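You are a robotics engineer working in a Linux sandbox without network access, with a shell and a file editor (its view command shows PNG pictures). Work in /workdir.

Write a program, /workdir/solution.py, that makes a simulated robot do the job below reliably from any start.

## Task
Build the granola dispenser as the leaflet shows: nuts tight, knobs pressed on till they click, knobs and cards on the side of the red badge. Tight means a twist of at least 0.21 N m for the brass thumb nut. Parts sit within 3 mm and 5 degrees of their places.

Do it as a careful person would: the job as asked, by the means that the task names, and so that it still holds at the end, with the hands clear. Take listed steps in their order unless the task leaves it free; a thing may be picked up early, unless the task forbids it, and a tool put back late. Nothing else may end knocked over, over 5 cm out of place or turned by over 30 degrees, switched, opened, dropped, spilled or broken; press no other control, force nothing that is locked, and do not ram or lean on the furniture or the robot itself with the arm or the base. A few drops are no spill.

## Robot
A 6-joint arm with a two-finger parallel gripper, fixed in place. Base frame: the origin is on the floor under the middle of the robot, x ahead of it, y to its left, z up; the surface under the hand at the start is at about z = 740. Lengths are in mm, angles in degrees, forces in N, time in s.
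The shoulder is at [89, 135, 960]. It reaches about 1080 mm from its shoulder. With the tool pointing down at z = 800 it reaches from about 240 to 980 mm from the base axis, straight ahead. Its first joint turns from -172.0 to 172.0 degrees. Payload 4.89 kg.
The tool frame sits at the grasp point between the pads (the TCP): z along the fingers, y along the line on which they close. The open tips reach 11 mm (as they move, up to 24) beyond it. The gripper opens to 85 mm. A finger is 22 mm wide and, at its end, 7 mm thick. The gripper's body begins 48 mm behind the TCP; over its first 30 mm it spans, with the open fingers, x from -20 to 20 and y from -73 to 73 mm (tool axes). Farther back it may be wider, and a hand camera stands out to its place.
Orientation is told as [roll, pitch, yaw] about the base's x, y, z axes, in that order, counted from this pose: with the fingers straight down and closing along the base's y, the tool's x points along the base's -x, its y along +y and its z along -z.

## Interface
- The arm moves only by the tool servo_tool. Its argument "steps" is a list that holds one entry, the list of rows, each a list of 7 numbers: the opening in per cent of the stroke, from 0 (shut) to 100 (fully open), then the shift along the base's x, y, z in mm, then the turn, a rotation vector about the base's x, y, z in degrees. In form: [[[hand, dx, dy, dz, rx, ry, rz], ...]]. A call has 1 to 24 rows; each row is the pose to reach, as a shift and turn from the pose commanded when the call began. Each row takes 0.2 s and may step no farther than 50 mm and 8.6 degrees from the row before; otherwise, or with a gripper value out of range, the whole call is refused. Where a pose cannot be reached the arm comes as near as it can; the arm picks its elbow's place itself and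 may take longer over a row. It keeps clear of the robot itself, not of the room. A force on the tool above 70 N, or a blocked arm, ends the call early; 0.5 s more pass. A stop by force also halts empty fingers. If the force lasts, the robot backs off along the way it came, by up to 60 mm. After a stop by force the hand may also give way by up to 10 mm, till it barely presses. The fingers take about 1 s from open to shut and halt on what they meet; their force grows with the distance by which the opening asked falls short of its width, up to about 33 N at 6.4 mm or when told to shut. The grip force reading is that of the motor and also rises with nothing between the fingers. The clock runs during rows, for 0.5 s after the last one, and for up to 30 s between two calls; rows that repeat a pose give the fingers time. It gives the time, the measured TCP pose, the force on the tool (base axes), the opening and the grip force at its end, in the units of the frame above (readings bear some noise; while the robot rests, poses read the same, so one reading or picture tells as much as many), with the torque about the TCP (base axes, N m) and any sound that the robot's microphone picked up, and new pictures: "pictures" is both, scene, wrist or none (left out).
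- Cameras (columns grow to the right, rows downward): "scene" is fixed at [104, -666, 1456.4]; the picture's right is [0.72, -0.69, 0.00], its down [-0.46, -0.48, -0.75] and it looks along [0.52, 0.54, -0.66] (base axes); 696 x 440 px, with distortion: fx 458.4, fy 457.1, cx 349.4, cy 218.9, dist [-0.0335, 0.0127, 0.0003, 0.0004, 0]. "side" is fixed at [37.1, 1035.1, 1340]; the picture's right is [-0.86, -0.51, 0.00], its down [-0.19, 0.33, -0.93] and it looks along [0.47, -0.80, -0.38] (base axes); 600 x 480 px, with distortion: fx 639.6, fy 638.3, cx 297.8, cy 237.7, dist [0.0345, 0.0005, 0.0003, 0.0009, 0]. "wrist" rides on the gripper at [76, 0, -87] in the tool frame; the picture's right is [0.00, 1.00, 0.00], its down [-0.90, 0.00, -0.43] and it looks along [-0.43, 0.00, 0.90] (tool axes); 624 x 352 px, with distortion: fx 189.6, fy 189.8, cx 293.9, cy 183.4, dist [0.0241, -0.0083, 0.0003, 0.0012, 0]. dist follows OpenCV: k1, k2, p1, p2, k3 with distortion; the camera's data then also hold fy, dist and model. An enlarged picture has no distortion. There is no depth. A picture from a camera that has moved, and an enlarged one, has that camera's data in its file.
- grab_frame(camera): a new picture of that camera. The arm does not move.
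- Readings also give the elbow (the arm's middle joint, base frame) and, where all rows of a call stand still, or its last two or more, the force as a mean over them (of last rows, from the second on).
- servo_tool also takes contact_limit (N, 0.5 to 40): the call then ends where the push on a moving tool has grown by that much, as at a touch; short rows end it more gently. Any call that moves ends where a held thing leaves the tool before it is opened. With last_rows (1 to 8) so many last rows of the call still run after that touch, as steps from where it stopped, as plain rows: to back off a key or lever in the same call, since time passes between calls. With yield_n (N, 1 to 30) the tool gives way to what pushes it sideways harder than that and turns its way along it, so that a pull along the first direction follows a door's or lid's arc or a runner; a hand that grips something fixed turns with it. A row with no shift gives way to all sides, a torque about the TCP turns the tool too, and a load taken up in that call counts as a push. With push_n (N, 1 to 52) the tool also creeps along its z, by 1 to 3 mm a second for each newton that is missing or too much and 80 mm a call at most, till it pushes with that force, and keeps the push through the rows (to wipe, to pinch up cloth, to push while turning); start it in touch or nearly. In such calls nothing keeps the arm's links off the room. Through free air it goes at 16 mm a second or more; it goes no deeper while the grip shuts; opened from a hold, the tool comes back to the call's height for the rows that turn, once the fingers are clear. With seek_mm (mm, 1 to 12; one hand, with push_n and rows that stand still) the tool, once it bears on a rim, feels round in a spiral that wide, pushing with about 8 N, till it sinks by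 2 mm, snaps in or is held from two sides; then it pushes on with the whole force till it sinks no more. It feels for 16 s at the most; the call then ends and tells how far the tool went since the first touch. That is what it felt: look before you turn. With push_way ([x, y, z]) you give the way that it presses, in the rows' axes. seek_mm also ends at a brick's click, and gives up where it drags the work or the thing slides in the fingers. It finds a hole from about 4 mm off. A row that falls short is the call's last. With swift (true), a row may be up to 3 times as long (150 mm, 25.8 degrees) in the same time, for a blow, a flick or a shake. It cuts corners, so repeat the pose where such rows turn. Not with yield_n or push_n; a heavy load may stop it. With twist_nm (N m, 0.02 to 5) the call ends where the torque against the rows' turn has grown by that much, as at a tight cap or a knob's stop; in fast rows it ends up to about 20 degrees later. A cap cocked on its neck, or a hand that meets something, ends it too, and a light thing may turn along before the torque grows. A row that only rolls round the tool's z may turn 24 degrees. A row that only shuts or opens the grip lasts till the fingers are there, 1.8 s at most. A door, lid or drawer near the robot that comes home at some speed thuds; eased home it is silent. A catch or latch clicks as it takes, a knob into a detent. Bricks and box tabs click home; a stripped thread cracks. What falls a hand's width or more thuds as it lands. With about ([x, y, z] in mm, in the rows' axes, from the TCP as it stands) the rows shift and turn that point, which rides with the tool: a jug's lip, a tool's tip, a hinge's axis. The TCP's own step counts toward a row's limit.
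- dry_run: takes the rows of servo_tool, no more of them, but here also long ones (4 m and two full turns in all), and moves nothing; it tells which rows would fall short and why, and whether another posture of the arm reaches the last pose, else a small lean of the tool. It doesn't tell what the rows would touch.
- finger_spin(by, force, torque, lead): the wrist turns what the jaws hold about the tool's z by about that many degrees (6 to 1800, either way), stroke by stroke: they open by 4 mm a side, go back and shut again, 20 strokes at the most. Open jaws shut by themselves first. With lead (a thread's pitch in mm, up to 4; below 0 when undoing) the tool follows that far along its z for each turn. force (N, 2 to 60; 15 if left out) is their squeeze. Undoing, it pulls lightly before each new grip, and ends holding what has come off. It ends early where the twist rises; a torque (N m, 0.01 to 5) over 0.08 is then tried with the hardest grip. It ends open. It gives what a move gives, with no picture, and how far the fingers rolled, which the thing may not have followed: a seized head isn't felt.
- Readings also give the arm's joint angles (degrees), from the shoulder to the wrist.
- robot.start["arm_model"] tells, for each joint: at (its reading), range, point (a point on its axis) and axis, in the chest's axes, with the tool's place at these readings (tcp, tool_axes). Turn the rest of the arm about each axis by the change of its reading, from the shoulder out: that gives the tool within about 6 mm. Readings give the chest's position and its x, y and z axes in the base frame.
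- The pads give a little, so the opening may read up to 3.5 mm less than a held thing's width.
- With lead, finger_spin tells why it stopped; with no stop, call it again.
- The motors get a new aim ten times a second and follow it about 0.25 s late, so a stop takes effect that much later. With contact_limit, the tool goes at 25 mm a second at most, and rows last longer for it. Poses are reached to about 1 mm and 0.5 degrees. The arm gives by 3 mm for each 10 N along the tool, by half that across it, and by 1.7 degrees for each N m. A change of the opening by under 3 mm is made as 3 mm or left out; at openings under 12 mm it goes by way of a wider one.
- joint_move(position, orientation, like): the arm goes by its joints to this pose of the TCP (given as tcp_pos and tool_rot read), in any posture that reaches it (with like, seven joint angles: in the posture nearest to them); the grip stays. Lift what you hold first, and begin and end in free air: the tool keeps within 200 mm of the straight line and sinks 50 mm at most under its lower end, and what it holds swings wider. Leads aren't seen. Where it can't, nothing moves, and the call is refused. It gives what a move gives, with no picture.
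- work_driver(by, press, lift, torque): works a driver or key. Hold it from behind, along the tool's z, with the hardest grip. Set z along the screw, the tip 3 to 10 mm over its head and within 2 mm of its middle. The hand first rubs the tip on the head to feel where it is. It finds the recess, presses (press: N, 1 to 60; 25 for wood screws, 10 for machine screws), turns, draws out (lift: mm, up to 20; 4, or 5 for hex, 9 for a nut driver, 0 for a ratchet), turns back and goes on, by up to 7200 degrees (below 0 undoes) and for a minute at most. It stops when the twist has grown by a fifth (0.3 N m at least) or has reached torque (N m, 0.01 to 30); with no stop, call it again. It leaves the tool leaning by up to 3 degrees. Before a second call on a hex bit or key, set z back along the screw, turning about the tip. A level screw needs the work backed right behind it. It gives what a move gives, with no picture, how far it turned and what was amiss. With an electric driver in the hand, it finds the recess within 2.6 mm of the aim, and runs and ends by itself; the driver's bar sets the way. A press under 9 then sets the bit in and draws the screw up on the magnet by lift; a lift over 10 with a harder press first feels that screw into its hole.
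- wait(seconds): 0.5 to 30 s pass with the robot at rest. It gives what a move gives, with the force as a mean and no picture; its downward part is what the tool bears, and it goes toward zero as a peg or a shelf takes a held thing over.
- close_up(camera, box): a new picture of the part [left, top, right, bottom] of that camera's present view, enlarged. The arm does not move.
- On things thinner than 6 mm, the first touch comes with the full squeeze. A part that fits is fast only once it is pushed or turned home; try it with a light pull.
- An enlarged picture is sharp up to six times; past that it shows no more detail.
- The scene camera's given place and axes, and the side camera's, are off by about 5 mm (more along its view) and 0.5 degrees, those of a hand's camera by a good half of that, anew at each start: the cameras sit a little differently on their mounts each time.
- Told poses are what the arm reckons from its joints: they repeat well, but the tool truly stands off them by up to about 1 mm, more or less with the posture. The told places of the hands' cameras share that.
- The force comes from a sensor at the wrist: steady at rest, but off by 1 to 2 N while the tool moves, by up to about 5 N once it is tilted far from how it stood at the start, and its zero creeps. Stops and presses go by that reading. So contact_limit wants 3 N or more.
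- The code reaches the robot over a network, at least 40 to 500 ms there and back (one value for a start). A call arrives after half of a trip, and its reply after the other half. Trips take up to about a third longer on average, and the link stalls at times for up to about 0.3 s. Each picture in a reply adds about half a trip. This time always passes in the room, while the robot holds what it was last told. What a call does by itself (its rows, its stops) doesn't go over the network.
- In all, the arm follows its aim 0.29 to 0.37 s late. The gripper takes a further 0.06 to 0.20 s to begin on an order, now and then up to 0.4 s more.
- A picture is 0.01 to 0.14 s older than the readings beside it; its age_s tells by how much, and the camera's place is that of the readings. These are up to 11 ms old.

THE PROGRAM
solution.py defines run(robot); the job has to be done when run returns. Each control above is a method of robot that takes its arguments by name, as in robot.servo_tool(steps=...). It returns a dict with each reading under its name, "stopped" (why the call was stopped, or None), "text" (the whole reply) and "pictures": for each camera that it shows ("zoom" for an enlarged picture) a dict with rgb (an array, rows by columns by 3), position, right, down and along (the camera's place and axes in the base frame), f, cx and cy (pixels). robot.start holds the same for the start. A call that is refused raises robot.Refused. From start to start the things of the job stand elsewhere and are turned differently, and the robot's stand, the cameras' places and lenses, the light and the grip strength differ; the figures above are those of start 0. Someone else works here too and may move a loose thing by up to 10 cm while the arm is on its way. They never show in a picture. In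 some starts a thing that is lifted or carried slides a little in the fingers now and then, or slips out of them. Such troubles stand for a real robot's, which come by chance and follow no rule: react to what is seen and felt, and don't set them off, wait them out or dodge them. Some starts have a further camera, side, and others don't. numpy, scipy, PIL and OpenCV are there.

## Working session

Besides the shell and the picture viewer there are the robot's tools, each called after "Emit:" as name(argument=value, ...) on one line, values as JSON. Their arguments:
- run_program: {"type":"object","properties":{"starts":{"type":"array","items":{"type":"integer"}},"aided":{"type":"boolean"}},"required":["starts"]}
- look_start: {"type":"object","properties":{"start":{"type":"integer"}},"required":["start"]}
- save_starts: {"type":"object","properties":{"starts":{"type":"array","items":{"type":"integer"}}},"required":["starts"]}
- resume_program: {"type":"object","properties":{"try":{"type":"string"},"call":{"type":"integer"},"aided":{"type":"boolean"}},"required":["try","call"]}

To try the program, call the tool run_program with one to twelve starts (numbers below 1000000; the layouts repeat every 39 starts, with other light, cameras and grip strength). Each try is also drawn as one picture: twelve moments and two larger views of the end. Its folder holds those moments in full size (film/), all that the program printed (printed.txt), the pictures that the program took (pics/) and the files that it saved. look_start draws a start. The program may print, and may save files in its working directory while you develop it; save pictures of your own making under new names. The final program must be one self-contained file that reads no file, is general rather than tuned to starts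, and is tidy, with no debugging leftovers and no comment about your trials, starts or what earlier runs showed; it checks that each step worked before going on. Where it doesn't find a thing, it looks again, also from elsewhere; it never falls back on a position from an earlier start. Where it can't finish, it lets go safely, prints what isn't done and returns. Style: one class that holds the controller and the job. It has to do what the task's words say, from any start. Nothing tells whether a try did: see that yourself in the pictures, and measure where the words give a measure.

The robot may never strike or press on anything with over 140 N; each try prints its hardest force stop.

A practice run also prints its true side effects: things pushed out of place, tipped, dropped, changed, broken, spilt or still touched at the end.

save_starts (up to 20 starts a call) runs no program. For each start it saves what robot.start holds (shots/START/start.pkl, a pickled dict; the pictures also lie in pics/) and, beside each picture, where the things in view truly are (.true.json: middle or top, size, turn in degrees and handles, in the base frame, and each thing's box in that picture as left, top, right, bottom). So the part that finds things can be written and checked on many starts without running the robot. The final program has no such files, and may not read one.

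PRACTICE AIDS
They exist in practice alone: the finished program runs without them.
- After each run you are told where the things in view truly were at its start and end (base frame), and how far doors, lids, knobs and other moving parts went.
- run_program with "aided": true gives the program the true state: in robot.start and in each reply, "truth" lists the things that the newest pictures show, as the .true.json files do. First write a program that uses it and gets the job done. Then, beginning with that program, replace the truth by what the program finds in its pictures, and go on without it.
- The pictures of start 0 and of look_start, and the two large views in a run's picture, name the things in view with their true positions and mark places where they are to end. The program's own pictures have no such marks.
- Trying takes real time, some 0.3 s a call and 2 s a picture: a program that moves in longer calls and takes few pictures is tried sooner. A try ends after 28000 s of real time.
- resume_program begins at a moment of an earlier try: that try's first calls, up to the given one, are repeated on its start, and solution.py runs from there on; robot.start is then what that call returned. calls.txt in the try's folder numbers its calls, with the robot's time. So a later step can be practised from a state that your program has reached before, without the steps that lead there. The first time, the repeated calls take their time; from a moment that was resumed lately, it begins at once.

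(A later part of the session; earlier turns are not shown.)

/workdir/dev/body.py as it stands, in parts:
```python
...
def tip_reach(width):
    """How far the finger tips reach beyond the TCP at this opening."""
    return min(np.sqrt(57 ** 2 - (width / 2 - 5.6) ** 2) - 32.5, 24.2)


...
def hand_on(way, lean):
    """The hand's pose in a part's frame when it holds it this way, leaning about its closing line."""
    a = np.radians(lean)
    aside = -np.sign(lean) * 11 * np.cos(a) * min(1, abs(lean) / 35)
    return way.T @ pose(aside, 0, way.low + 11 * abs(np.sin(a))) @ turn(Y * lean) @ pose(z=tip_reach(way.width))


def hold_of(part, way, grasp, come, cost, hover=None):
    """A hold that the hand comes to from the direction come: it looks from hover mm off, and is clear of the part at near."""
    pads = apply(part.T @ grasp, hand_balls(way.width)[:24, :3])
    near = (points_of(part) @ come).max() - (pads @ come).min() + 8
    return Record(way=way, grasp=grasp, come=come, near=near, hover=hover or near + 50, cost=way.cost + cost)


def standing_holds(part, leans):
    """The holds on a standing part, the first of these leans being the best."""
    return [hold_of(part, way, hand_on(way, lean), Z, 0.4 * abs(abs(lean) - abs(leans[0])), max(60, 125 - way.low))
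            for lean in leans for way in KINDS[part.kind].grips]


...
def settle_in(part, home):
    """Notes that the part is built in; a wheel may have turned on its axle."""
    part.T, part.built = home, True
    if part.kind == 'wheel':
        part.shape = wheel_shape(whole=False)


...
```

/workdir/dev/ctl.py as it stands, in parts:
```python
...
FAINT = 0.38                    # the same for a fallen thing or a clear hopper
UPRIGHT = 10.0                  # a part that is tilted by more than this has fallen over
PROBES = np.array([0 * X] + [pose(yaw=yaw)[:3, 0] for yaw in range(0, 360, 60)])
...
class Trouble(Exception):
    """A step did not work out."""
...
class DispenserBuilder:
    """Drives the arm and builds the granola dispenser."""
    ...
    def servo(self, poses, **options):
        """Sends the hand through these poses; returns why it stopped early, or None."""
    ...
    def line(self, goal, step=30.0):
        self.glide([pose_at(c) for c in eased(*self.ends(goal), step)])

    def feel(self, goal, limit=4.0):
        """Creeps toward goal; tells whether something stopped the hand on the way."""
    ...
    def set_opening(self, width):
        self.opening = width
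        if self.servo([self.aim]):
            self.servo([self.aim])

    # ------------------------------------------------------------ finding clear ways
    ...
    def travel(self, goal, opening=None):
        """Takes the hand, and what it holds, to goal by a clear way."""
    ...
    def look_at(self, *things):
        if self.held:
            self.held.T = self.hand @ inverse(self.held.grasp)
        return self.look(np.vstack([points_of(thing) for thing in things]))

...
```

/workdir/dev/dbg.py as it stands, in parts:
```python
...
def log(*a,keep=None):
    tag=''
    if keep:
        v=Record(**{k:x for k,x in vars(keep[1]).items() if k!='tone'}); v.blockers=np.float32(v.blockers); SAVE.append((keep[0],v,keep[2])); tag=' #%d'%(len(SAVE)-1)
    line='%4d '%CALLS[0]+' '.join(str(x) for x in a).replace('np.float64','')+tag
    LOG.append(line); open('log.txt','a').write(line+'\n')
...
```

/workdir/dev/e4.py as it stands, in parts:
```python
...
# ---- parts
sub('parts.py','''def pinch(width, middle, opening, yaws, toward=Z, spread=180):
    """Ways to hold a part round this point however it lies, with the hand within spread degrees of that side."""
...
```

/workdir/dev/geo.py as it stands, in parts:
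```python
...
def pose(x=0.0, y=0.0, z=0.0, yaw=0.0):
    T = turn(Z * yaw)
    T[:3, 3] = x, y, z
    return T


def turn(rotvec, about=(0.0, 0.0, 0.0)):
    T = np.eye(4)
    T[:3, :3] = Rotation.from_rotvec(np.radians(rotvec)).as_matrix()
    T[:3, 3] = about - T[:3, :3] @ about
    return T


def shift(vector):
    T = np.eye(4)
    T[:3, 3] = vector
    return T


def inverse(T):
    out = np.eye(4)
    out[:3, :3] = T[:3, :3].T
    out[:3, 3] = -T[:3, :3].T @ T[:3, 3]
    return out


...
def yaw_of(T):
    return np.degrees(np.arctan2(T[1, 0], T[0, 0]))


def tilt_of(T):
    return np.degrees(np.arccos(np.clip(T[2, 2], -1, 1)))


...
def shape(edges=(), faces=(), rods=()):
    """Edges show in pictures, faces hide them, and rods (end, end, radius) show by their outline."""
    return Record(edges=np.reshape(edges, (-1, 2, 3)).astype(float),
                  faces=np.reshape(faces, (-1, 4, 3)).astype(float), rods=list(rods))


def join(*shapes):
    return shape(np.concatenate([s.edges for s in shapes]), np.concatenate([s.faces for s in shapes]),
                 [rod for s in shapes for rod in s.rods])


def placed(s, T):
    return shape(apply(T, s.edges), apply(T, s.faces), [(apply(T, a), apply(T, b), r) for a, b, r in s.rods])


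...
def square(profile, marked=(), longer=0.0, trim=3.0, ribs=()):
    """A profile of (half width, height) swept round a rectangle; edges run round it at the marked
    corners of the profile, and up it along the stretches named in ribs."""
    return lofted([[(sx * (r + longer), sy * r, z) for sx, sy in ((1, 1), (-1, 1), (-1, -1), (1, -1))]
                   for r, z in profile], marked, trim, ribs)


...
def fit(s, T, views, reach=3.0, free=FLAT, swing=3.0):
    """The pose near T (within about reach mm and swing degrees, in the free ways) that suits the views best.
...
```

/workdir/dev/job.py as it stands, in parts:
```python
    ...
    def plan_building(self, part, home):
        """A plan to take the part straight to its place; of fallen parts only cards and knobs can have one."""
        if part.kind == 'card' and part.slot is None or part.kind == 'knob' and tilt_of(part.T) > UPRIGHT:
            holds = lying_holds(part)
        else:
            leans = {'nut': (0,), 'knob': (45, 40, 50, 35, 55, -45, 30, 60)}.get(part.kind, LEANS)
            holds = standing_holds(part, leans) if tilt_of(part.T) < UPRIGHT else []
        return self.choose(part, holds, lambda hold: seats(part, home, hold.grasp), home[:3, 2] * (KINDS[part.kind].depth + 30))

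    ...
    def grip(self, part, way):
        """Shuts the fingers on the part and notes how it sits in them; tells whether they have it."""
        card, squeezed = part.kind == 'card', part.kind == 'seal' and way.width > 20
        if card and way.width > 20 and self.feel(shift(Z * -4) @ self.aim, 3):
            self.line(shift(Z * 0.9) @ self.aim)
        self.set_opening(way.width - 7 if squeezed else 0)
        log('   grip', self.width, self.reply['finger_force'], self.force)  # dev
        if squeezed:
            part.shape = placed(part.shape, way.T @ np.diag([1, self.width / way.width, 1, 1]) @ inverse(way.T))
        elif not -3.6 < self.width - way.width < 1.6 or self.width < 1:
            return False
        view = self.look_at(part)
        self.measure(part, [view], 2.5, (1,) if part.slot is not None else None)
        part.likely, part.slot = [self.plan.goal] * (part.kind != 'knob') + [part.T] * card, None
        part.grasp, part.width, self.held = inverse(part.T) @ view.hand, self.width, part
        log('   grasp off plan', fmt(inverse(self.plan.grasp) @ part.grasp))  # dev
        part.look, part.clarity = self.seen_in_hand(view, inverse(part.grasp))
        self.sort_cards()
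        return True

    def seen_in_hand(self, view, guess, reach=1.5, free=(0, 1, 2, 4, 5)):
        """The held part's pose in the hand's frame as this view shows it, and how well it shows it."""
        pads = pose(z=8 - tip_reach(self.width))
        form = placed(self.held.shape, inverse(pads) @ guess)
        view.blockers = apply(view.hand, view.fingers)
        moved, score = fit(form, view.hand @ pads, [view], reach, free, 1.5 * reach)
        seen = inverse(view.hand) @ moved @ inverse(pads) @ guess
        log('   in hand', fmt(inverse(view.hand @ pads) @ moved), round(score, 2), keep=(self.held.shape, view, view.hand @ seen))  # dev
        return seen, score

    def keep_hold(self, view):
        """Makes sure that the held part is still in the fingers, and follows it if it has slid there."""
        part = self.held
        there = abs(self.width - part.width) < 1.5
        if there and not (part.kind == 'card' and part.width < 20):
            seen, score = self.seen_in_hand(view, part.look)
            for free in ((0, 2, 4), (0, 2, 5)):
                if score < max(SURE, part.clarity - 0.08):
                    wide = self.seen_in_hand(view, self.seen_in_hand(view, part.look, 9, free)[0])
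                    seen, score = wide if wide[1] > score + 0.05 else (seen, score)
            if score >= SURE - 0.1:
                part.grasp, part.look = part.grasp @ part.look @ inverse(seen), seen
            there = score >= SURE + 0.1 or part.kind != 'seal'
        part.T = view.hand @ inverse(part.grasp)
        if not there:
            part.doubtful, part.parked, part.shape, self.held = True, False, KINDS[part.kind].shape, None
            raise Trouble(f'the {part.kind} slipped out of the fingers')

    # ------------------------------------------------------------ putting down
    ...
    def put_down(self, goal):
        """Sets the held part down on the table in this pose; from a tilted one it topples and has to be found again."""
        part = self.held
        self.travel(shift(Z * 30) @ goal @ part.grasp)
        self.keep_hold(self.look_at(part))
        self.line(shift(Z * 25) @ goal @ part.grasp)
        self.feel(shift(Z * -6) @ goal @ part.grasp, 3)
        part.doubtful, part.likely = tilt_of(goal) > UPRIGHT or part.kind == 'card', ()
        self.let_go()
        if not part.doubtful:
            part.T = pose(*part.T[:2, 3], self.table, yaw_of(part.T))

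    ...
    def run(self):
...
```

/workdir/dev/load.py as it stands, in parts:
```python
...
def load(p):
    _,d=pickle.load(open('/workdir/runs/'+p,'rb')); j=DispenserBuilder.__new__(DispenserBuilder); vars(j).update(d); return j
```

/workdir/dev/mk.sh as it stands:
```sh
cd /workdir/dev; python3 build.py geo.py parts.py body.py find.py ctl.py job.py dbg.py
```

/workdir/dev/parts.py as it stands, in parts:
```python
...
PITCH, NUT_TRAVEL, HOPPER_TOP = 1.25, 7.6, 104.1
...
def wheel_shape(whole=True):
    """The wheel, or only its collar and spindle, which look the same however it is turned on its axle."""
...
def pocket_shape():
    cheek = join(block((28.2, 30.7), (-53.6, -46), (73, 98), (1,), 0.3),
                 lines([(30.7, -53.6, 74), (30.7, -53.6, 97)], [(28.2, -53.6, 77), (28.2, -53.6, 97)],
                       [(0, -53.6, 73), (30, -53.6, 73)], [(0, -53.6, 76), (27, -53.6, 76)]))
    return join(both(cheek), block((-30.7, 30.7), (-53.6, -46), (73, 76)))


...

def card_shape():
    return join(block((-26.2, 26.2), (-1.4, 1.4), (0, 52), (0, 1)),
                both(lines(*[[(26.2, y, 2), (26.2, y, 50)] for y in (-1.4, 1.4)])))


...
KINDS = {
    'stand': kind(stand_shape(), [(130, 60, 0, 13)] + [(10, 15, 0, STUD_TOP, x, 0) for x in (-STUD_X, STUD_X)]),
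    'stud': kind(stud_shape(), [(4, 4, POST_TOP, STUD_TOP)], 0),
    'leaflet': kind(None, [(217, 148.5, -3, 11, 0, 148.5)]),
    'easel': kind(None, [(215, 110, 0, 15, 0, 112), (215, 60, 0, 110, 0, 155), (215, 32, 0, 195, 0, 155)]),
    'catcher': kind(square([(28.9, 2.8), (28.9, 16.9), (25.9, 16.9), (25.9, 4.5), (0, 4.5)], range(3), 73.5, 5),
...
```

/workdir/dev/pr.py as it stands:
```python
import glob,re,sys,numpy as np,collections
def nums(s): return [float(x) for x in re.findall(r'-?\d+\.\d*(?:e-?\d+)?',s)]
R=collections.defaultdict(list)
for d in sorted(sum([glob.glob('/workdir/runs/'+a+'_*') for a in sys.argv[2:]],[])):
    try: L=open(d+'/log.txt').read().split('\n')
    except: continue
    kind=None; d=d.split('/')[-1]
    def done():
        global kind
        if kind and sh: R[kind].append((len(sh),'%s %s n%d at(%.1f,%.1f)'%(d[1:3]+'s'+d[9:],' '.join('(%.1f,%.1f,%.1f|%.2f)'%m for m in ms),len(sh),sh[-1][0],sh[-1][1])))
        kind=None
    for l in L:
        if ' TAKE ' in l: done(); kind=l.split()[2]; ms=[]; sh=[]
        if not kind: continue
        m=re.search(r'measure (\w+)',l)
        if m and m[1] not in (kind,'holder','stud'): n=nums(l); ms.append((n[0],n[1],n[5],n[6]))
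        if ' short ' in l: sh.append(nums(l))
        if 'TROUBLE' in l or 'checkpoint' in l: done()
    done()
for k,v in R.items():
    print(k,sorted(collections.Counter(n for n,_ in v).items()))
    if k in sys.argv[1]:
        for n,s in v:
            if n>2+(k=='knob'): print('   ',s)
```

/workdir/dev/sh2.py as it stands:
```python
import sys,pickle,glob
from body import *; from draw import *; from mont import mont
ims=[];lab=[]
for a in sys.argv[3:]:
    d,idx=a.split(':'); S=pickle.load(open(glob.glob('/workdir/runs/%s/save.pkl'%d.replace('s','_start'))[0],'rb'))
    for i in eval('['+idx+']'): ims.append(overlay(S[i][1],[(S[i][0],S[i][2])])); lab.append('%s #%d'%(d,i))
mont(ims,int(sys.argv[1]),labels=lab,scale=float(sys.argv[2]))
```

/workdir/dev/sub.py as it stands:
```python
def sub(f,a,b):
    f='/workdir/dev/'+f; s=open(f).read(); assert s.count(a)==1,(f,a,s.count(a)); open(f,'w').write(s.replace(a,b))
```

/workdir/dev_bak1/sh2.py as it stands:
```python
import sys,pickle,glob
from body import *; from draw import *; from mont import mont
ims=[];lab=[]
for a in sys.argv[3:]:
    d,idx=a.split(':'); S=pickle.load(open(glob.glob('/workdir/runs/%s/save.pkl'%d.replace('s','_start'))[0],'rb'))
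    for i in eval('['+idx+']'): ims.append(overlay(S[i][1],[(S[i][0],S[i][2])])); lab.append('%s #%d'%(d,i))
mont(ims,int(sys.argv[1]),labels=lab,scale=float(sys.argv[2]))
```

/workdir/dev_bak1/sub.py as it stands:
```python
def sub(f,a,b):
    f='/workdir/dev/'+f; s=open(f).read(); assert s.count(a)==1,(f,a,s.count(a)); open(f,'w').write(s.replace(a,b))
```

```bash
cd /workdir/dev; cat > /tmp/h.py <<'E'
import sys,pickle,glob,re; sys.path.insert(0,'/workdir/dev')
from body import *
np.set_printoptions(precision=2,suppress=True)
rim=join(shape(square([(46,38.3),(46,HOPPER_TOP),(42.9,HOPPER_TOP)],(1,2),trim=5).edges),pocket_shape())
rim2=shape(square([(46,38.3),(46,HOPPER_TOP),(42.9,HOPPER_TOP)],(1,2),trim=5).edges)
S=pickle.load(open('/workdir/runs/038_start17/save.pkl','rb'))
for i in (0,6,12,20):
    s,v,T=S[i]
    for name,f in (('all',s),('rim+pocket',rim),('rim',rim2)):
        out=[]
        for d in ((0,0),(1.5,1.5),(-1.5,1.5),(1.5,-1.5),(-1.5,-1.5)):
            U,sc=fit(f,T@pose(*d),[v],2.5); o=inverse(T)@U; out.append('(%.1f,%.1f,%.1f|%.2f)'%(o[0,3],o[1,3],yaw_of(o),sc))
        print(i,name,*out)
E
python3 /tmp/h.py
```

```text
Traceback (most recent call last):
  File "/tmp/h.py", line 12, in <module>
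    U,sc=fit(f,T@pose(*d),[v],2.5); o=inverse(T)@U; out.append('(%.1f,%.1f,%.1f|%.2f)'%(o[0,3],o[1,3],yaw_of(o),sc))
         ~~~^^^^^^^^^^^^^^^^^^^^^^
  File "/workdir/dev/geo.py", line 313, in fit
    found = [e for e in (edge_evidence(s, T, v, 1.2 * scope + 0.5) for v in views) if e]
                        ^^^^^^^^^^^^^^^^^^^^^^^^^^^^^^^^^^^^^^^^^^^^^^^^^^^^^^^^^^
  File "/workdir/dev/geo.py", line 313, in <genexpr>
    found = [e for e in (edge_evidence(s, T, v, 1.2 * scope + 0.5) for v in views) if e]
                         ~~~~~~~~~~~~~^^^^^^^^^^^^^^^^^^^^^^^^^^^^
  File "/workdir/dev/geo.py", line 252, in edge_evidence
    profile = sample(view.tone, along[:, :, None] + across[:, None, None] * steps[:, None]).mean(1)
                     ^^^^^^^^^
AttributeError: 'types.SimpleNamespace' object has no attribute 'tone'
```

```bash
cd /workdir/dev; sed -n '/^def view_of/,/^def project/p' geo.py | head -11
```

```text
def view_of(picture):
    """A picture with its camera's pose and a tone-evened copy for finding edges."""
    told = np.eye(4)
    u, _, vt = np.linalg.svd(np.stack([picture['right'], picture['down'], picture['along']], 1))
    told[:3, :3], told[:3, 3] = u @ vt, picture['position']
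    tone = cv2.GaussianBlur(16 * np.sqrt(picture['rgb'].astype(np.float32) + 6), (0, 0), 0.7)
    return Record(rgb=picture['rgb'], tone=tone, told=told, T=told, size=picture['rgb'].shape[1::-1],
                  f=np.array([picture['f'], picture.get('fy', picture['f'])]),
                  c=np.array([picture['cx'], picture['cy']]), dist=picture.get('dist'),
                  blockers=np.zeros((0, 4, 3)), taken=None)
```

```bash
cd /workdir/dev; sed -i 's/^    s,v,T=S\[i\]$/    s,v,T=S[i]; v.tone=cv2.GaussianBlur(16*np.sqrt(v.rgb.astype(np.float32)+6),(0,0),0.7)/' /tmp/h.py; python3 /tmp/h.py
```

```text
0 all (-0.0,0.1,-0.1|0.41) (-0.0,0.1,-0.1|0.41) (-0.0,0.1,-0.1|0.41) (-0.0,0.1,-0.1|0.41) (-0.0,0.1,-0.1|0.41)
0 rim+pocket (0.0,-0.7,0.0|0.50) (0.0,-0.7,0.0|0.50) (0.0,-0.7,0.0|0.51) (0.0,-0.7,0.1|0.50) (0.0,-0.7,0.0|0.50)
0 rim (-0.0,-0.7,-0.0|0.50) (-0.0,-0.7,-0.1|0.50) (-0.0,-0.7,-0.1|0.50) (-0.0,-0.7,-0.0|0.50) (-0.0,-0.7,-0.1|0.50)
6 all (0.0,-0.1,-0.0|0.45) (0.0,-0.1,0.0|0.45) (0.0,-0.1,0.0|0.45) (0.0,-0.1,0.0|0.45) (0.0,-0.1,-0.0|0.45)
6 rim+pocket (0.1,-0.0,0.0|0.55) (0.1,-0.0,0.0|0.55) (0.1,-0.0,0.0|0.55) (0.1,-0.0,0.0|0.56) (0.1,-0.0,0.0|0.56)
6 rim (0.0,0.2,-0.2|0.57) (0.0,0.2,-0.2|0.57) (0.0,0.2,-0.2|0.57) (0.0,0.2,-0.2|0.57) (0.0,0.2,-0.2|0.57)
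12 all (-0.0,0.2,0.1|0.41) (0.0,0.2,0.1|0.41) (-0.0,0.2,0.0|0.41) (-0.0,0.2,0.3|0.41) (-0.0,0.2,0.1|0.42)
12 rim+pocket (-0.0,0.1,0.3|0.54) (-0.0,0.1,0.3|0.54) (-0.0,0.1,0.3|0.54) (-0.0,0.1,0.3|0.54) (-0.0,0.1,0.3|0.54)
12 rim (-0.0,0.1,0.3|0.55) (-0.0,0.1,0.3|0.55) (-0.0,0.1,0.3|0.55) (-0.0,0.1,0.3|0.55) (-0.0,0.1,0.3|0.55)
20 all (0.2,-0.1,-0.1|0.43) (0.2,-0.1,-0.1|0.43) (0.2,-0.1,-0.1|0.43) (0.2,-0.1,-0.1|0.43) (0.2,-0.1,-0.1|0.43)
20 rim+pocket (0.4,-0.1,-0.0|0.54) (0.4,-0.1,0.0|0.53) (0.4,-0.1,-0.1|0.54) (0.4,-0.1,0.0|0.54) (0.4,-0.1,-0.0|0.54)
20 rim (0.5,-0.1,0.1|0.55) (0.5,-0.1,0.1|0.55) (0.5,-0.1,0.1|0.55) (0.5,-0.1,0.1|0.55) (0.5,-0.1,0.1|0.55)
```

```bash
cd /workdir/dev; python3 - <<'E'
from sub import sub
sub('parts.py','''def card_shape():''','''def rim_shape():
    """The top of a hopper, which shows best once the machine is under it."""
    return join(shape(square([(46, HOPPER_TOP), (42.9, HOPPER_TOP)], (0, 1), trim=5).edges), pocket_shape())


def card_shape():''')
sub('body.py','''    """Notes that the part is built in; a wheel may have turned on its axle."""
    part.T, part.built = home, True
    if part.kind == 'wheel':
        part.shape = wheel_shape(whole=False)
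''','''    """Notes that the part is built in, where a wheel may turn on its axle and a hopper may rock on its seal."""
    part.T, part.built = home, True
    part.shape = {'wheel': wheel_shape(whole=False), 'hopper': rim_shape()}.get(part.kind, part.shape)
''')
E
cat > kn.py <<'E'
import glob,re,sys,numpy as np
np.set_printoptions(precision=1,suppress=True)
def nums(s): return [float(x) for x in re.findall(r'-?\d+\.\d*(?:e-?\d+)?',s)]
for d in sorted(sum([glob.glob('/workdir/runs/'+a+'_*') for a in sys.argv[1:]],[])):
    try: L=open(d+'/log.txt').read().split('\n'); TR={l.split()[0]:l for l in open(d+'/trace.txt')}
    except: continue
    P=lambda c:np.array(nums(TR[c].split('->')[1])[:6])
    on=False; w=None
    for l in L:
        c=l.split()[0] if l else ''
        if 'measure wheel' in l: w=nums(l)
        if ' TAKE knob' in l: on=True; sh=[]; ih=[]; g=None
        if not on: continue
        if 'grasp off' in l: g=nums(l)[:3]
        if 'in hand' in l: ih.append(nums(l)[:3])
        if ' short ' in l: sh.append(c)
        if ' back ' in l:
            on=False; print(d.split('/')[-1][1:].replace('_start','s'),'wheel(%.1f,%.1f|%.2f)'%(w[0],w[2],w[6]),'g',np.array(g),'ih',np.array(ih[0]),np.sum(ih[1:],0),'n',len(sh),'d',(P(sh[-1])-P(sh[0]))[1:3] if len(sh)>1 else '','rot',P(sh[0])[3:].round())
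E
python3 kn.py 029 030 037
```

```text
29s1 wheel(-0.1,1.1|0.72) g [-0.2 -0.2  0.3] ih [-0.   0.   0.1] [ 0.1 -0.  -0.1] n 1 d  rot [  0. -45.  -1.]
29s1 wheel(-0.0,0.3|0.67) g [ 0.6 -0.3  0.1] ih [ 0.5 -0.1 -0.8] [ 0.2 -0.  -0.3] n 1 d  rot [-2. 45. 90.]
29s11 wheel(-0.4,1.7|0.70) g [ 0.3 -0.7  0.4] ih [ 0.2 -0.  -0.3] [ 0.1 -0.  -0.2] n 1 d  rot [ 49. -29. 151.]
29s11 wheel(0.3,-0.0|0.66) g [ 0.5 -0.9 -0. ] ih [ 1.8 -0.5 -2.2] [ 0.2  0.1 -0.2] n 1 d  rot [-0. -0.  1.]
29s6 wheel(0.2,-1.4|0.64) g [-0.9 -0.1  0.7] ih [ 0.2  0.  -0.3] [-0.1 -0.   0.1] n 4 d [9.3 0.7] rot [  1.  45. -90.]
29s6 wheel(0.1,-0.3|0.54) g [ 0.4 -0.1 -0.3] ih [ 1.7  0.1 -2.7] [-0.4  0.   0.6] n 2 d [0.1 1.4] rot [ 0.  0. -0.]
29s7 wheel(-0.0,-0.0|0.68) g [ 0.7 -1.5  0.1] ih [ 2.5 -0.3 -4.1] [ 0.1 -0.1 -0.1] n 4 d [0.3 1.3] rot [ 0.  0. -1.]
29s7 wheel(2.8,-2.8|0.70) g [-1.9 -0.8  2.5] ih [-1.8  0.2  2.8] [-0.2  0.   0. ] n 3 d [-12.8   0.1] rot [-2. 45. 88.]
29s8 wheel(0.3,-1.7|0.67) g [-2.3 -0.6  2.3] ih [-1.3 -0.3  1.8] [ 0.2 -0.1 -0.2] n 1 d  rot [  1.  45. -89.]
29s8 wheel(-0.0,0.0|0.49) g [-0.7 -0.3  0.3] ih [ 1.1 -0.  -1.5] [ 0.2  0.1 -0.1] n 1 d  rot [ 0.  0. -0.]
30s1 wheel(-0.2,-0.1|0.72) g [ 0.3  0.5 -0.3] ih [ 0.2  0.  -0.2] [ 0.  -0.  -0.1] n 1 d  rot [ -1. -44.   0.]
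30s1 wheel(-0.0,1.3|0.71) g [-0.3  0.3  0.1] ih [-0.2  0.   0.2] [ 0.2 -0.  -0.3] n 1 d  rot [  0. -45.   0.]
30s11 wheel(-1.2,1.6|0.72) g [ 0.2 -1.   0.3] ih [ 0.  -0.  -0.1] [-0. -0.  0.] n 1 d  rot [ 48. -29. 151.]
30s11 wheel(-0.1,0.2|0.67) g [-0.4 -1.1 -0. ] ih [ 1.7 -0.2 -2.7] [-0. -0.  0.] n 6 d [0.  2.3] rot [ 0.  0. -2.]
30s13 wheel(0.1,1.4|0.73) g [-0.3  0.3 -0.1] ih [ 0.1 -0.  -0.1] [0.6 0.  0.8] n 1 d  rot [  2. -45.  -1.]
30s13 wheel(-0.1,1.3|0.67) g [-0.2  0.3  0.1] ih [ 0.1  0.  -0.1] [-0.   0.  -0.1] n 1 d  rot [  2. -50.  -0.]
30s6 wheel(-0.1,1.3|0.72) g [ 0.2 -0.1 -0. ] ih [ 0.2 -0.  -0.3] [ 0.1  0.  -0.2] n 1 d  rot [ -1. -45.   1.]
30s6 wheel(-0.2,1.2|0.74) g [ 0.4 -0.  -0.4] ih [ 0.1 -0.   0.1] [ 0.1  0.  -0.3] n 1 d  rot [  1. -46.  -1.]
30s7 wheel(0.3,1.4|0.75) g [ 0.  -0.9 -0.1] ih [ 1.  -0.1 -1.2] [ 0.2 -0.  -0.2] n 1 d  rot [ -0. -46.   0.]
30s7 wheel(-0.3,2.0|0.74) g [-0.2 -0.8 -0.3] ih [ 0.1  0.  -0. ] [ 0.   0.  -0.2] n 1 d  rot [  2. -46.  -1.]
37s1 wheel(0.1,1.4|0.71) g [0.2 0.3 0.3] ih [-0.1  0.   0.2] [ 4.3  0.1 -7.8] n 1 d  rot [ -1. -44.   2.]
37s1 wheel(0.1,1.6|0.69) g [-0.1  0.2  0.4] ih [-0.  0.  0.] [  8.1   0.2 -14.6] n 1 d  rot [  1. -45.  -0.]
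37s10 wheel(-0.3,1.1|0.71) g [-0.3 -0.6 -0.1] ih [-0.   0.   0.1] [  8.8  -0.1 -15.9] n 1 d  rot [ -0. -44.   1.]
37s10 wheel(-0.0,1.2|0.69) g [-0.3 -0.7  0.1] ih [ 0.2 -0.  -0.2] [-0.1 -0.   0.1] n 1 d  rot [ -1. -45.   3.]
37s12 wheel(-0.2,0.8|0.72) g [-0.4  0.2  0.3] ih [-0.2 -0.   0.3] [ 1.8 -0.1  3.2] n 1 d  rot [  0. -45.   0.]
37s12 wheel(0.4,1.0|0.72) g [0.4 0.2 0.4] ih [-0.4  0.   0.5] [0.1 0.1 0. ] n 1 d  rot [  2. -45.  -1.]
37s14 wheel(-0.3,0.7|0.72) g [ 0.2 -0.5  0.3] ih [-0.2  0.   0.3] [ 4.5 -0.  -8. ] n 1 d  rot [ -2. -45.   1.]
37s14 wheel(-0.3,0.8|0.73) g [ 0.1 -0.4  0.4] ih [-0.3  0.   0.4] [ 4.5 -0.3 -8. ] n 1 d  rot [ -3. -46.   4.]
37s15 wheel(-0.3,1.2|0.70) g [ 0.3 -1.3  0.1] ih [-0.4  0.   0.4] [  8.7  -0.8 -15. ] n 1 d  rot [ -0. -45.   1.]
37s15 wheel(-0.2,1.1|0.74) g [ 0.3 -1.2 -0.1] ih [-0.4  0.   0.5] [ 4.5 -0.2 -7.9] n 1 d  rot [ -1. -45.   1.]
37s16 wheel(0.1,1.3|0.67) g [-0.3 -0.7  0.5] ih [-0.5  0.   0.6] [-9.5  0.3  5.2] n 1 d  rot [  2. -45.  -2.]
37s16 wheel(-0.2,1.2|0.69) g [ 0.1 -0.6 -0.1] ih [-0.6  0.   0.8] [  4.3  -0.  -11. ] n 1 d  rot [  3. -45.  -4.]
37s17 wheel(-0.1,1.9|0.72) g [-1.3 -0.7  1.4] ih [-0.7 -0.1  1.1] [-0.3 -0.1  0.3] n 6 d [-0.7 -1.8] rot [ 0. 44.  1.]
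37s17 wheel(-0.3,1.6|0.69) g [-1.3 -1.1  1.5] ih [-0.8 -0.3  1.2] [ 0.  -0.2 -0.2] n 12 d [-0.1 -2.4] rot [-1. 45. -1.]
37s8 wheel(-0.4,1.2|0.74) g [ 0.1 -0.1 -0.3] ih [-0.  -0.   0.1] [ 0.2 -0.  -0.3] n 1 d  rot [  1. -45.  -2.]
37s8 wheel(-0.1,1.5|0.71) g [ 0.1 -0.1 -0.2] ih [ 0.2 -0.  -0.1] [ 0.1  0.  -0.2] n 1 d  rot [ -1. -45.   2.]
```

```bash
cd /workdir/dev; python3 sh2.py 2 0.85 037s17:85,88,91 037s14:$(awk '/TAKE knob/{f=1} f&&/in hand/' /workdir/runs/037_start14/log.txt | sed -n 3p | sed 's/.*#//'); awk '/TAKE knob/{f=1} /checkpoint seal/{f=0} f&&/in hand/' /workdir/runs/037_start14/log.txt /workdir/runs/037_start15/log.txt | sed 's/  */ /g; s/\[ /[/g; s/ \]/]/g' | head -22
```

```text
 305 in hand [-0.2 0. 0.26] r[-0. 0.09 0.21] 0.84 #88
 310 in hand [0.05 -0.02 -0.13] r[-0. -0.05 0.19] 0.71 #89
 310 in hand [0.07 0. -0.16] r[0. -0.03 -0.] 0.73 #90
 310 in hand [-0.02 -0.02 0.03] r[-0. -0.02 0.16] 0.71 #91
 310 in hand [-0.01 0.02 -0.06] r[-0. -0. -0.66] 0.69 #92
 310 in hand [0.05 -0.03 -0.07] r[0. -0.03 0.78] 0.76 #93
 313 in hand [-0.02 0.03 0.03] r[-0. -0.2 -0.5] 0.72 #94
 313 in hand [0. 0. 0.] r[0. -0.14 -0.] 0.76 #95
 313 in hand [-0.03 0.03 0.03] r[-0. -0.07 -0.5] 0.72 #96
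 313 in hand [4.36 -0.01 -8.19] r[-0. -0. -1.83] 0.55 #97
 313 in hand [0.04 -0. 0.51] r[-0.01 1.89 -0.45] 0.59 #98
 331 in hand [-0.29 0.01 0.42] r[0. -1.04 -0.44] 0.83 #103
 336 in hand [0.09 -0.05 -0.18] r[-0. 1.12 -0.43] 0.7 #104
 336 in hand [0.1 -0. -0.19] r[-0. 1.11 0.] 0.73 #105
 336 in hand [0.04 -0.04 -0.06] r[0. 0.18 -0.1] 0.74 #106
 336 in hand [0.08 0.19 -0.1] r[-0. 0. -4.69] 0.75 #107
 336 in hand [-0.01 -0.24 -0.02] r[0. 0.59 0.97] 0.77 #108
 339 in hand [-0.07 0. 0.06] r[-0. 0.17 -0.27] 0.73 #109
 339 in hand [-0.04 0. 0.01] r[-0. 0.39 0.] 0.73 #110
 339 in hand [-0.03 0. 0.05] r[-0. -0.14 0.11] 0.73 #111
 339 in hand [4.24 0.01 -8.04] r[0. -0. 2.19] 0.56 #112
 339 in hand [0.08 -0.21 0.47] r[0.01 1.83 1.36] 0.6 #113
```

View /tmp/a.png

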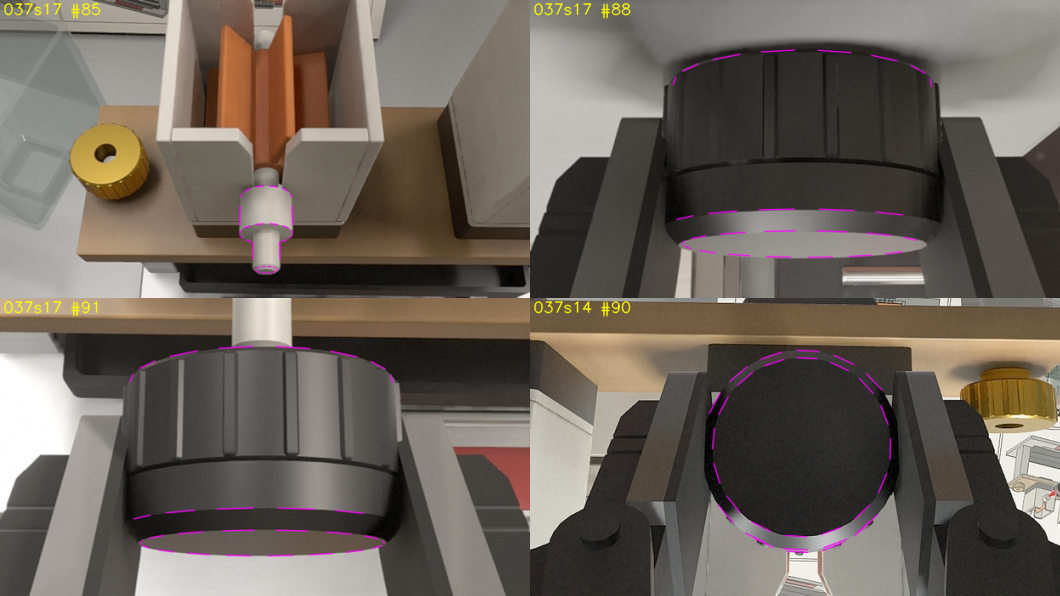

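```bash
cd /workdir/dev; python3 - <<'E'
from sub import sub
sub('body.py','''    """The holds on a standing part, the first of these leans being the best."""
    return [hold_of(part, way, hand_on(way, lean), Z, 0.4 * abs(abs(lean) - abs(leans[0])), max(60, 125 - way.low))
            for lean in leans for way in KINDS[part.kind].grips]
''','''    """The holds on a standing part, the first of these leans being the best."""
    return [hold_of(part, way, hand_on(way, lean), Z, min(0.4 * abs(lean - leans[0]), 20), max(60, 125 - way.low))
            for lean in leans for way in KINDS[part.kind].grips]
''')
sub('job.py',"pads = pose(z=8 - tip_reach(self.width))","pads = pose(z=8 - tip_reach(self.width)) @ turn(Y * np.degrees(np.arctan2(guess[0, 2], guess[2, 2])))")
sub('job.py',"(45, 40, 50, 35, 55, -45, 30, 60)","(45, 40, 50, 35, 55, 30, 60, -45)")
E
sh mk.sh; echo 037_start17/ck_knob-1.pkl > RESUME
```

```text
(no output)
```

Emit:
resume_program(try="037_start17", call=320)

```text
start 17: the program ran to its end; ended at 1511 s after 303 calls; force stops 0; side effects: gd seal1 is still touched; picture: runs/039_start17/film.png
truly, at the start (base frame, mm): crumb catcher middle [839.0, -73.0, 748.0], turned 95.0 degrees; wooden bridge middle [730.0, -109.0, 745.0], turned 89.0 degrees; dispenser chute middle [570.0, -427.0, 758.0], turned -78.0 degrees; wheel housing middle [723.0, -366.0, 770.0], turned -94.0 degrees; hopper seal middle [478.0, -535.0, 747.0], turned -94.0 degrees; clear hopper middle [547.0, -311.0, 792.0], turned 70.0 degrees; hopper lid middle [701.0, -464.0, 754.0], turned -172.0 degrees; paddle wheel middle [832.0, -292.0, 759.0], turned 76.0 degrees; orange granola card middle [838.0, 302.0, 771.0], turned 76.0 degrees; dispenser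 chute middle [711.0, 89.0, 758.0], turned 84.0 degrees; wheel housing middle [651.0, 212.0, 770.0], turned -41.0 degrees; hopper seal middle [712.0, 388.0, 747.0], turned -74.0 degrees; clear hopper middle [527.0, 114.0, 792.0], turned 96.0 degrees; hopper lid middle [458.0, 258.0, 754.0], turned -78.0 degrees; paddle wheel middle [811.0, 104.0, 759.0], turned 91.0 degrees; teal muesli card middle [795.0, 313.0, 771.0], turned 76.0 degrees
truly, at the end (base frame, mm): crumb catcher middle [605.0, -100.0, 759.0], turned 89.0 degrees; wooden bridge middle [605.0, -100.0, 843.0], turned 90.0 degrees; dispenser chute middle [604.0, -153.0, 844.0], turned -90.0 degrees; wheel housing middle [605.0, -153.0, 885.0], turned -90.0 degrees; hopper seal middle [604.0, -152.0, 917.0], turned -90.0 degrees; clear hopper middle [547.0, -311.0, 792.0], turned 70.0 degrees; hopper lid middle [701.0, -464.0, 754.0], turned -172.0 degrees; paddle wheel middle [616.0, -153.0, 888.0], turned 91.0 degrees; orange granola card middle [838.0, 302.0, 771.0], turned 76.0 degrees; dispenser chute middle [605.0, -48.0, 844.0], turned -1.0 degrees; wheel housing middle [604.0, -49.0, 885.0], turned -91.0 degrees; hopper seal middle [405.0, -356.0, 1069.0], turned -90.0 degrees; clear hopper middle [527.0, 114.0, 792.0], turned 96.0 degrees; hopper lid middle [458.0, 258.0, 754.0], turned -78.0 degrees; paddle wheel middle [616.0, -50.0, 888.0], turned 90.0 degrees; teal muesli card middle [795.0, 313.0, 771.0], turned 76.0 degrees
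While fitting the seal: the seal slipped out of the fingers.
Stopped: the seal is not to be found.
Not done: right seal, left hopper, right hopper, left card, right card, left lid, right lid.
```

```bash
cd /workdir/dev; rm RESUME; python3 kn.py 039; python3 pr.py card,lid 039; python3 an.py 039; grep "TAKE knob" /workdir/runs/039*/log.txt | cut -c1-140
```

```text
39s17 wheel(-1.1,1.8|0.71) g [-0.1 -0.5  0.1] ih [ 0.1 -0.   0.1] [-0.2  0.  -0.5] n 1 d  rot [  -1.  -46. -179.]
39s17 wheel(-1.3,1.5|0.70) g [-0.2 -0.5 -0.2] ih [ 0. -0.  0.] [-0.1  0.  -0.2] n 1 d  rot [ -26.  -42. -162.]
knob [(1, 2)]
seal [(2, 1)]
039_start17 calls 622 Not done: right seal, left hopper, right | seal-1@392 housing 0.43#19; 
   seal1@417 seal slipped out of the fingers; s280@430 seal(813,312,766)t43 0.19/0.12/-0.6; s2000@476 seal(817,303,764)t48 0.35/0.25/0.3; s280@489 seal(712,599,772)t126 0.51/0.52/7.9; s2000@564 seal(468,645,763)t87 0.38/0.05/0.2; s2000@622 seal(817,303,765)t49 0.36/0.25/0.4
 325 TAKE knob [ 856.3  -402.76  739.72] r[0. 0. 0.] lean 45 -> 45 to tilt 90 [ 648.07 -152.68] cost 10.9  width 34.5 t 964.6
 353 TAKE knob [768.57 198.56 739.72] r[0. 0. 0.] lean 45 -> 48 to tilt 90 [647.85 -48.85] cost 9.0  width 34.5 t 1027.5
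```

```bash
cd /workdir/dev; awk '/checkpoint seal -1/{f=1} /look for/{f=0} f' /workdir/runs/039_start17/log.txt | grep "in hand\|grip\|TAKE\|TROUB\|stop" | sed 's/  */ /g; s/\[ /[/g; s/ \]/]/g' | cut -c1-120; grep "^41[0-9] " /workdir/runs/039_start17/trace.txt | sed 's/.*-> //' | cut -c1-140
```

```text
 377 TAKE seal [477.64 -533.55 739.72] r[0. 0. 86.51] lean 25 -> 25 to tilt 0 [604.12 -152.48] cost 21.4 width 58 t 1075
 387 grip 52.0 2.5 [-1.2 2.7 2.3]
 388 in hand [0.19 -0.01 -0.79] r[-0. -0.37 0.2] 0.88 #17
 392 in hand [-0.19 -0.01 0.18] r[0. -0.13 -0.13] 0.84 #18
 395 in hand [0.11 0.07 -0.2] r[-0. 0.03 -0.04] 0.88 #20
 397 stop touch [-1.1 1.9 0.7]
 400 stop touch [0. 2.1 0.3]
 404 TAKE seal [710.22 387.51 739.72] r[0. 0. 16.84] lean 0 -> 0 to tilt 0 [604.57 -48.62] cost 0.5 width 58 t 1126.0
 412 stop stopped in row 1: the held thing left the tool; the commanded pose is now the measured one [-1. -1.5 5.8]
 413 grip 61.2 0.1 [-0.3 -0.2 0.9]
 414 in hand [0.35 0.12 -0.71] r[0. -0.59 0.04] 0.75 #25
 415 stop stopped in row 2: the held thing left the tool; the commanded pose is now the measured one [-0.4 -0.6 1.2]
 417 TROUBLE the seal slipped out of the fingers
[712.5, 388.6, 781.9] [0.1, 0.3, 16.9] F[-0.1, -0.7, 1.0] M[0.11, 0.0, 0.01] w72.4  []
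[712.4, 388.7, 766.7] [0.2, -0.1, 16.4] F[0.0, -0.3, 1.3] M[0.05, 0.0, 0.01] w72.4  []
[712.4, 388.5, 766.3] [0.0, -0.2, 16.4] F[-1.0, -1.5, 5.8] M[0.12, 0.1, 0.02] w52.0 stopped in row 1: the held thing left the tool; the comm
[712.4, 388.5, 766.2] [0.0, -0.2, 16.4] F[-0.3, -0.2, 0.9] M[0.06, -0.04, 0.0] w61.2  []
[712.2, 388.5, 767.7] [0.0, -0.2, 16.4] F[-0.4, -0.6, 1.2] M[0.11, -0.05, 0.0] w50.4 stopped in row 2: the held thing left the tool; the com
[712.2, 388.5, 767.6] [0.0, -0.2, 16.4] F[-0.3, -0.7, 0.9] M[0.12, -0.04, 0.01] w50.8  []
[712.3, 388.7, 887.5] [0.0, -0.2, 16.4] F[-0.3, 0.2, -0.6] M[0.0, -0.04, 0.0] w50.4  []
[642.0, 296.9, 1026.3] [0.0, 5.1, -0.1] F[-0.8, 0.1, -0.4] M[-0.02, -0.09, 0.01] w35.6  []
```

```bash
cd /workdir/dev; cat /workdir/runs/03[07]_*/log.txt | awk '/TAKE/{k=$3} / grip /{if(k=="seal")printf "%s ",$3}'; echo; python3 - <<'E'
from sub import sub
sub('ctl.py','''        if self.servo([self.aim]):
            self.servo([self.aim])
''','''        if self.servo([self.aim]):
            self.servo([self.aim] * 5)
''')
sub('job.py','''        if squeezed:
            part.shape = placed(part.shape, way.T @ np.diag([1, self.width / way.width, 1, 1]) @ inverse(way.T))
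        elif not -3.6 < self.width - way.width < 1.6 or self.width < 1:
            return False
''','''        if not -3.6 < self.width - way.width + 6 * squeezed < 1.6 or self.width < EMPTY:
            return False
        if squeezed:
            part.shape = placed(part.shape, way.T @ np.diag([1, self.width / way.width, 1, 1]) @ inverse(way.T))
''')
sub('job.py','''        part = self.held
        there = abs(self.width - part.width) < 1.5
''','''        part = self.held
        if part.doubtful and self.width > EMPTY:
            return
        there = abs(self.width - part.width) < 1.5
''')
sub('job.py','''            part.doubtful, part.parked, part.shape, self.held = True, False, KINDS[part.kind].shape, None
            raise Trouble(f'the {part.kind} slipped out of the fingers')
''','''            part.doubtful, part.parked, part.shape = True, False, KINDS[part.kind].shape
            self.set_opening(0)
            self.held = part if self.width > EMPTY else None
            raise Trouble(f'the {part.kind} slipped {"in" if self.held else "out of"} the fingers')
''')
sub('job.py','''        self.travel(shift(Z * 30) @ goal @ part.grasp)
        self.keep_hold(self.look_at(part))
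        self.line(shift(Z * 25) @ goal @ part.grasp)
        self.feel(shift(Z * -6) @ goal @ part.grasp, 3)
        part.doubtful, part.likely = tilt_of(goal) > UPRIGHT or part.kind == 'card', ()
''','''        self.travel(shift(Z * 45) @ goal @ part.grasp)
        self.keep_hold(self.look_at(part))
        self.line(shift(Z * 40) @ goal @ part.grasp)
        self.feel(shift(Z * -6) @ goal @ part.grasp, 3)
        part.doubtful, part.likely = part.doubtful or tilt_of(goal) > UPRIGHT or part.kind == 'card', ()
''')
sub('ctl.py',"UPRIGHT = 10.0 ","EMPTY = 1.0                     # shut fingers with nothing between them read less than this\nUPRIGHT = 10.0 ")
E
sh mk.sh; grep -n "checkpoint seal 1" /workdir/runs/039_start17/log.txt; echo 037_start17/ck_knob-1.pkl > RESUME
```

```text
52.3 51.9 52.4 52.7 51.5 52.5 51.4 52.1 52.3 52.3 52.3 51.9 52.0 51.2 51.8 51.8 51.8 51.8 49.9 51.9 51.9 52.4 52.0 51.4 50.4 51.6 50.8 52.5 52.8 
45: 404 checkpoint seal 1
```

Emit:
resume_program(try="037_start17", call=320)

```text
start 17: the program ran to its end; ended at 1501 s after 272 calls; force stops 0; side effects: none; picture: runs/040_start17/film.png
truly, at the start (base frame, mm): crumb catcher middle [839.0, -73.0, 748.0], turned 95.0 degrees; wooden bridge middle [730.0, -109.0, 745.0], turned 89.0 degrees; dispenser chute middle [570.0, -427.0, 758.0], turned -78.0 degrees; wheel housing middle [723.0, -366.0, 770.0], turned -94.0 degrees; hopper seal middle [478.0, -535.0, 747.0], turned -94.0 degrees; clear hopper middle [547.0, -311.0, 792.0], turned 70.0 degrees; hopper lid middle [701.0, -464.0, 754.0], turned -172.0 degrees; paddle wheel middle [832.0, -292.0, 759.0], turned 76.0 degrees; orange granola card middle [838.0, 302.0, 771.0], turned 76.0 degrees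; dispenser chute middle [711.0, 89.0, 758.0], turned 84.0 degrees; wheel housing middle [651.0, 212.0, 770.0], turned -41.0 degrees; hopper seal middle [712.0, 388.0, 747.0], turned -74.0 degrees; clear hopper middle [527.0, 114.0, 792.0], turned 96.0 degrees; hopper lid middle [458.0, 258.0, 754.0], turned -78.0 degrees; paddle wheel middle [811.0, 104.0, 759.0], turned 91.0 degrees; teal muesli card middle [795.0, 313.0, 771.0], turned 76.0 degrees
truly, at the end (base frame, mm): crumb catcher middle [605.0, -100.0, 759.0], turned 89.0 degrees; wooden bridge middle [605.0, -100.0, 843.0], turned 90.0 degrees; dispenser chute middle [604.0, -153.0, 844.0], turned -90.0 degrees; wheel housing middle [604.0, -153.0, 885.0], turned -90.0 degrees; hopper seal middle [603.0, -153.0, 917.0], turned -90.0 degrees; clear hopper middle [607.0, -154.0, 964.0], turned 90.0 degrees; hopper lid middle [603.0, -154.0, 1023.0], turned -180.0 degrees; paddle wheel middle [617.0, -154.0, 888.0], turned 90.0 degrees; orange granola card middle [651.0, -152.0, 1014.0], turned 90.0 degrees; dispenser chute middle [605.0, -48.0, 844.0], turned 0.0 degrees; wheel housing middle [604.0, -49.0, 885.0], turned -90.0 degrees; hopper seal middle [604.0, -49.0, 917.0], turned -90.0 degrees; clear hopper middle [607.0, -49.0, 964.0], turned 90.0 degrees; hopper lid middle [603.0, -50.0, 1023.0], turned -90.0 degrees; paddle wheel middle [616.0, -49.0, 888.0], turned 90.0 degrees; teal muesli card middle [651.0, -49.0, 1014.0], turned 90.0 degrees
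The dispenser is built.
```

```bash
cd /workdir/dev; rm RESUME; python3 pr.py card,lid 040; python3 an.py 040; grep "^41[0-9] " /workdir/runs/040_start17/trace.txt | sed 's/.*-> //' | cut -c1-120
```

```text
knob [(1, 2)]
seal [(1, 2)]
hopper [(1, 2)]
card [(1, 1), (2, 1)]
lid [(1, 2)]
040_start17 calls 591 The dispenser is built. | seal-1@392 housing 0.40#23
[712.4, 388.3, 767.5] [0.0, -0.4, 16.7] F[0.2, 0.4, 1.9] M[-0.02, 0.04, 0.02] w52.0  []
[712.1, 388.2, 779.0] [0.0, -0.4, 16.7] F[-0.2, -0.2, 0.5] M[0.05, -0.01, 0.0] w52.0  []
[712.2, 388.2, 808.9] [0.0, -0.4, 16.7] F[-0.1, -0.6, 0.3] M[0.1, -0.01, 0.0] w52.0  []
[649.1, -49.5, 972.8] [-0.2, -0.3, -0.4] F[-0.1, 0.1, 0.4] M[0.01, -0.01, 0.01] w52.0  []
[604.3, -49.3, 972.7] [0.1, 0.2, -0.4] F[0.7, -0.3, 0.7] M[0.06, 0.11, -0.02] w52.0  []
[604.3, -49.0, 946.8] [0.1, 0.2, -0.4] F[0.3, -0.7, 1.0] M[0.13, 0.04, 0.02] w52.0  []
[604.3, -49.0, 946.9] [0.1, 0.2, -0.4] F[0.4, -0.8, 1.0] M[0.14, 0.06, 0.02] w52.0  []
```

```bash
cd /workdir/dev; cat > EXP.py <<'E'
_take=DispenserBuilder.take
def take(s,part,plan):
    _take(s,part,plan)
    if part.kind not in s.tried: s.tried.add(part.kind); part.width+=3
DispenserBuilder.take=take; j.tried=set(); j.prepare=lambda:0; j.run()
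E
echo 037_start14/ck_knob1.pkl > RESUME; grep "checkpoint knob 1" /workdir/runs/037_start14/log.txt
```

```text
 319 checkpoint knob 1
```

Emit:
resume_program(try="037_start14", call=319)

```text
start 14: the program ran to its end; ended at 2148 s after 467 calls; force stops 0; side effects: none; picture: runs/041_start14/film.png
truly, at the start (base frame, mm): crumb catcher middle [568.0, 21.0, 748.0], turned -90.0 degrees; wooden bridge middle [671.0, 42.0, 745.0], turned -84.0 degrees; dispenser chute middle [711.0, 250.0, 758.0], turned 84.0 degrees; wheel housing middle [665.0, 342.0, 770.0], turned -114.0 degrees; hopper seal middle [618.0, 455.0, 747.0], turned 52.0 degrees; clear hopper middle [827.0, 256.0, 792.0], turned -101.0 degrees; hopper lid middle [774.0, 404.0, 754.0], turned -4.0 degrees; paddle wheel middle [605.0, 258.0, 759.0], turned -94.0 degrees; orange granola card middle [581.0, -355.0, 771.0], turned -99.0 degrees; dispenser chute middle [738.0, -212.0, 758.0], turned -105.0 degrees; wheel housing middle [959.0, -68.0, 770.0], turned -168.0 degrees; hopper seal middle [710.0, -359.0, 747.0], turned -122.0 degrees; clear hopper middle [860.0, -214.0, 792.0], turned 22.0 degrees; hopper lid middle [833.0, -400.0, 754.0], turned -42.0 degrees; paddle wheel middle [594.0, -168.0, 759.0], turned -92.0 degrees; teal muesli card middle [625.0, -361.0, 771.0], turned -99.0 degrees
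truly, at the end (base frame, mm): crumb catcher middle [796.0, 49.0, 759.0], turned -90.0 degrees; wooden bridge middle [796.0, 50.0, 843.0], turned -90.0 degrees; dispenser chute middle [797.0, 102.0, 844.0], turned 0.0 degrees; wheel housing middle [796.0, 102.0, 885.0], turned -89.0 degrees; hopper seal middle [796.0, 102.0, 917.0], turned 0.0 degrees; clear hopper middle [792.0, 102.0, 964.0], turned -90.0 degrees; hopper lid middle [796.0, 102.0, 1023.0], turned 1.0 degrees; paddle wheel middle [785.0, 102.0, 888.0], turned -90.0 degrees; orange granola card middle [747.0, 101.0, 1014.0], turned -89.0 degrees; dispenser chute middle [796.0, -1.0, 844.0], turned -180.0 degrees; wheel housing middle [795.0, -2.0, 885.0], turned 90.0 degrees; hopper seal middle [795.0, -2.0, 917.0], turned -90.0 degrees; clear hopper middle [790.0, -1.0, 964.0], turned -90.0 degrees; hopper lid middle [795.0, -2.0, 1023.0], turned 0.0 degrees; paddle wheel middle [786.0, -1.0, 888.0], turned -90.0 degrees; teal muesli card middle [746.0, -1.0, 1014.0], turned -90.0 degrees
While fitting the knob: the knob slipped in the fingers.
While fitting the seal: the seal slipped in the fingers.
While fitting the hopper: the hopper slipped in the fingers.
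While fitting the card: the card slipped in the fingers.
While fitting the lid: the lid slipped in the fingers.
The dispenser is built.
```

```bash
cd /workdir/dev; rm RESUME EXP.py; python3 pr.py card,lid 041; python3 an.py 041 2000
```

```text
knob [(1, 1)]
seal [(1, 2)]
hopper [(1, 2)]
card [(1, 2)]
lid [(1, 2)]
041_start14 calls 785 The dispenser is built. | 
   knob1@337 knob slipped in the fingers; s280@358 knob(637,-1,757)t90 0.82/1.00/10.5; s30@366 knob(637,-1,757)t91 0.66/1.00/12.5#5; @370 take knob 0>1 t90 c2; 
   seal-1@406 seal slipped in the fingers; s280@427 seal(625,211,748)t1 0.84/0.98/27.6; s30@435 seal(625,212,747)t0 0.86/0.98/28.5#17; 
   hopper-1@494 hopper slipped in the fingers; s280@514 hopper(655,-192,792)t0 0.65/0.64/77.0; s30@522 hopper(655,-192,792)t0 0.57/0.61/62.2#38; 
   card-1@587 card slipped in the fingers; s280@608 card(617,182,768)t0 0.71/0.96/9.2; s30@616 card(617,182,765)t0 0.75/0.87/12.5#60; 
   lid-1@695 lid slipped in the fingers; s280@717 lid(676,312,754)t0 0.89/1.00/42.7; s30@726 lid(676,312,754)t0 0.80/0.99/34.1#80
```

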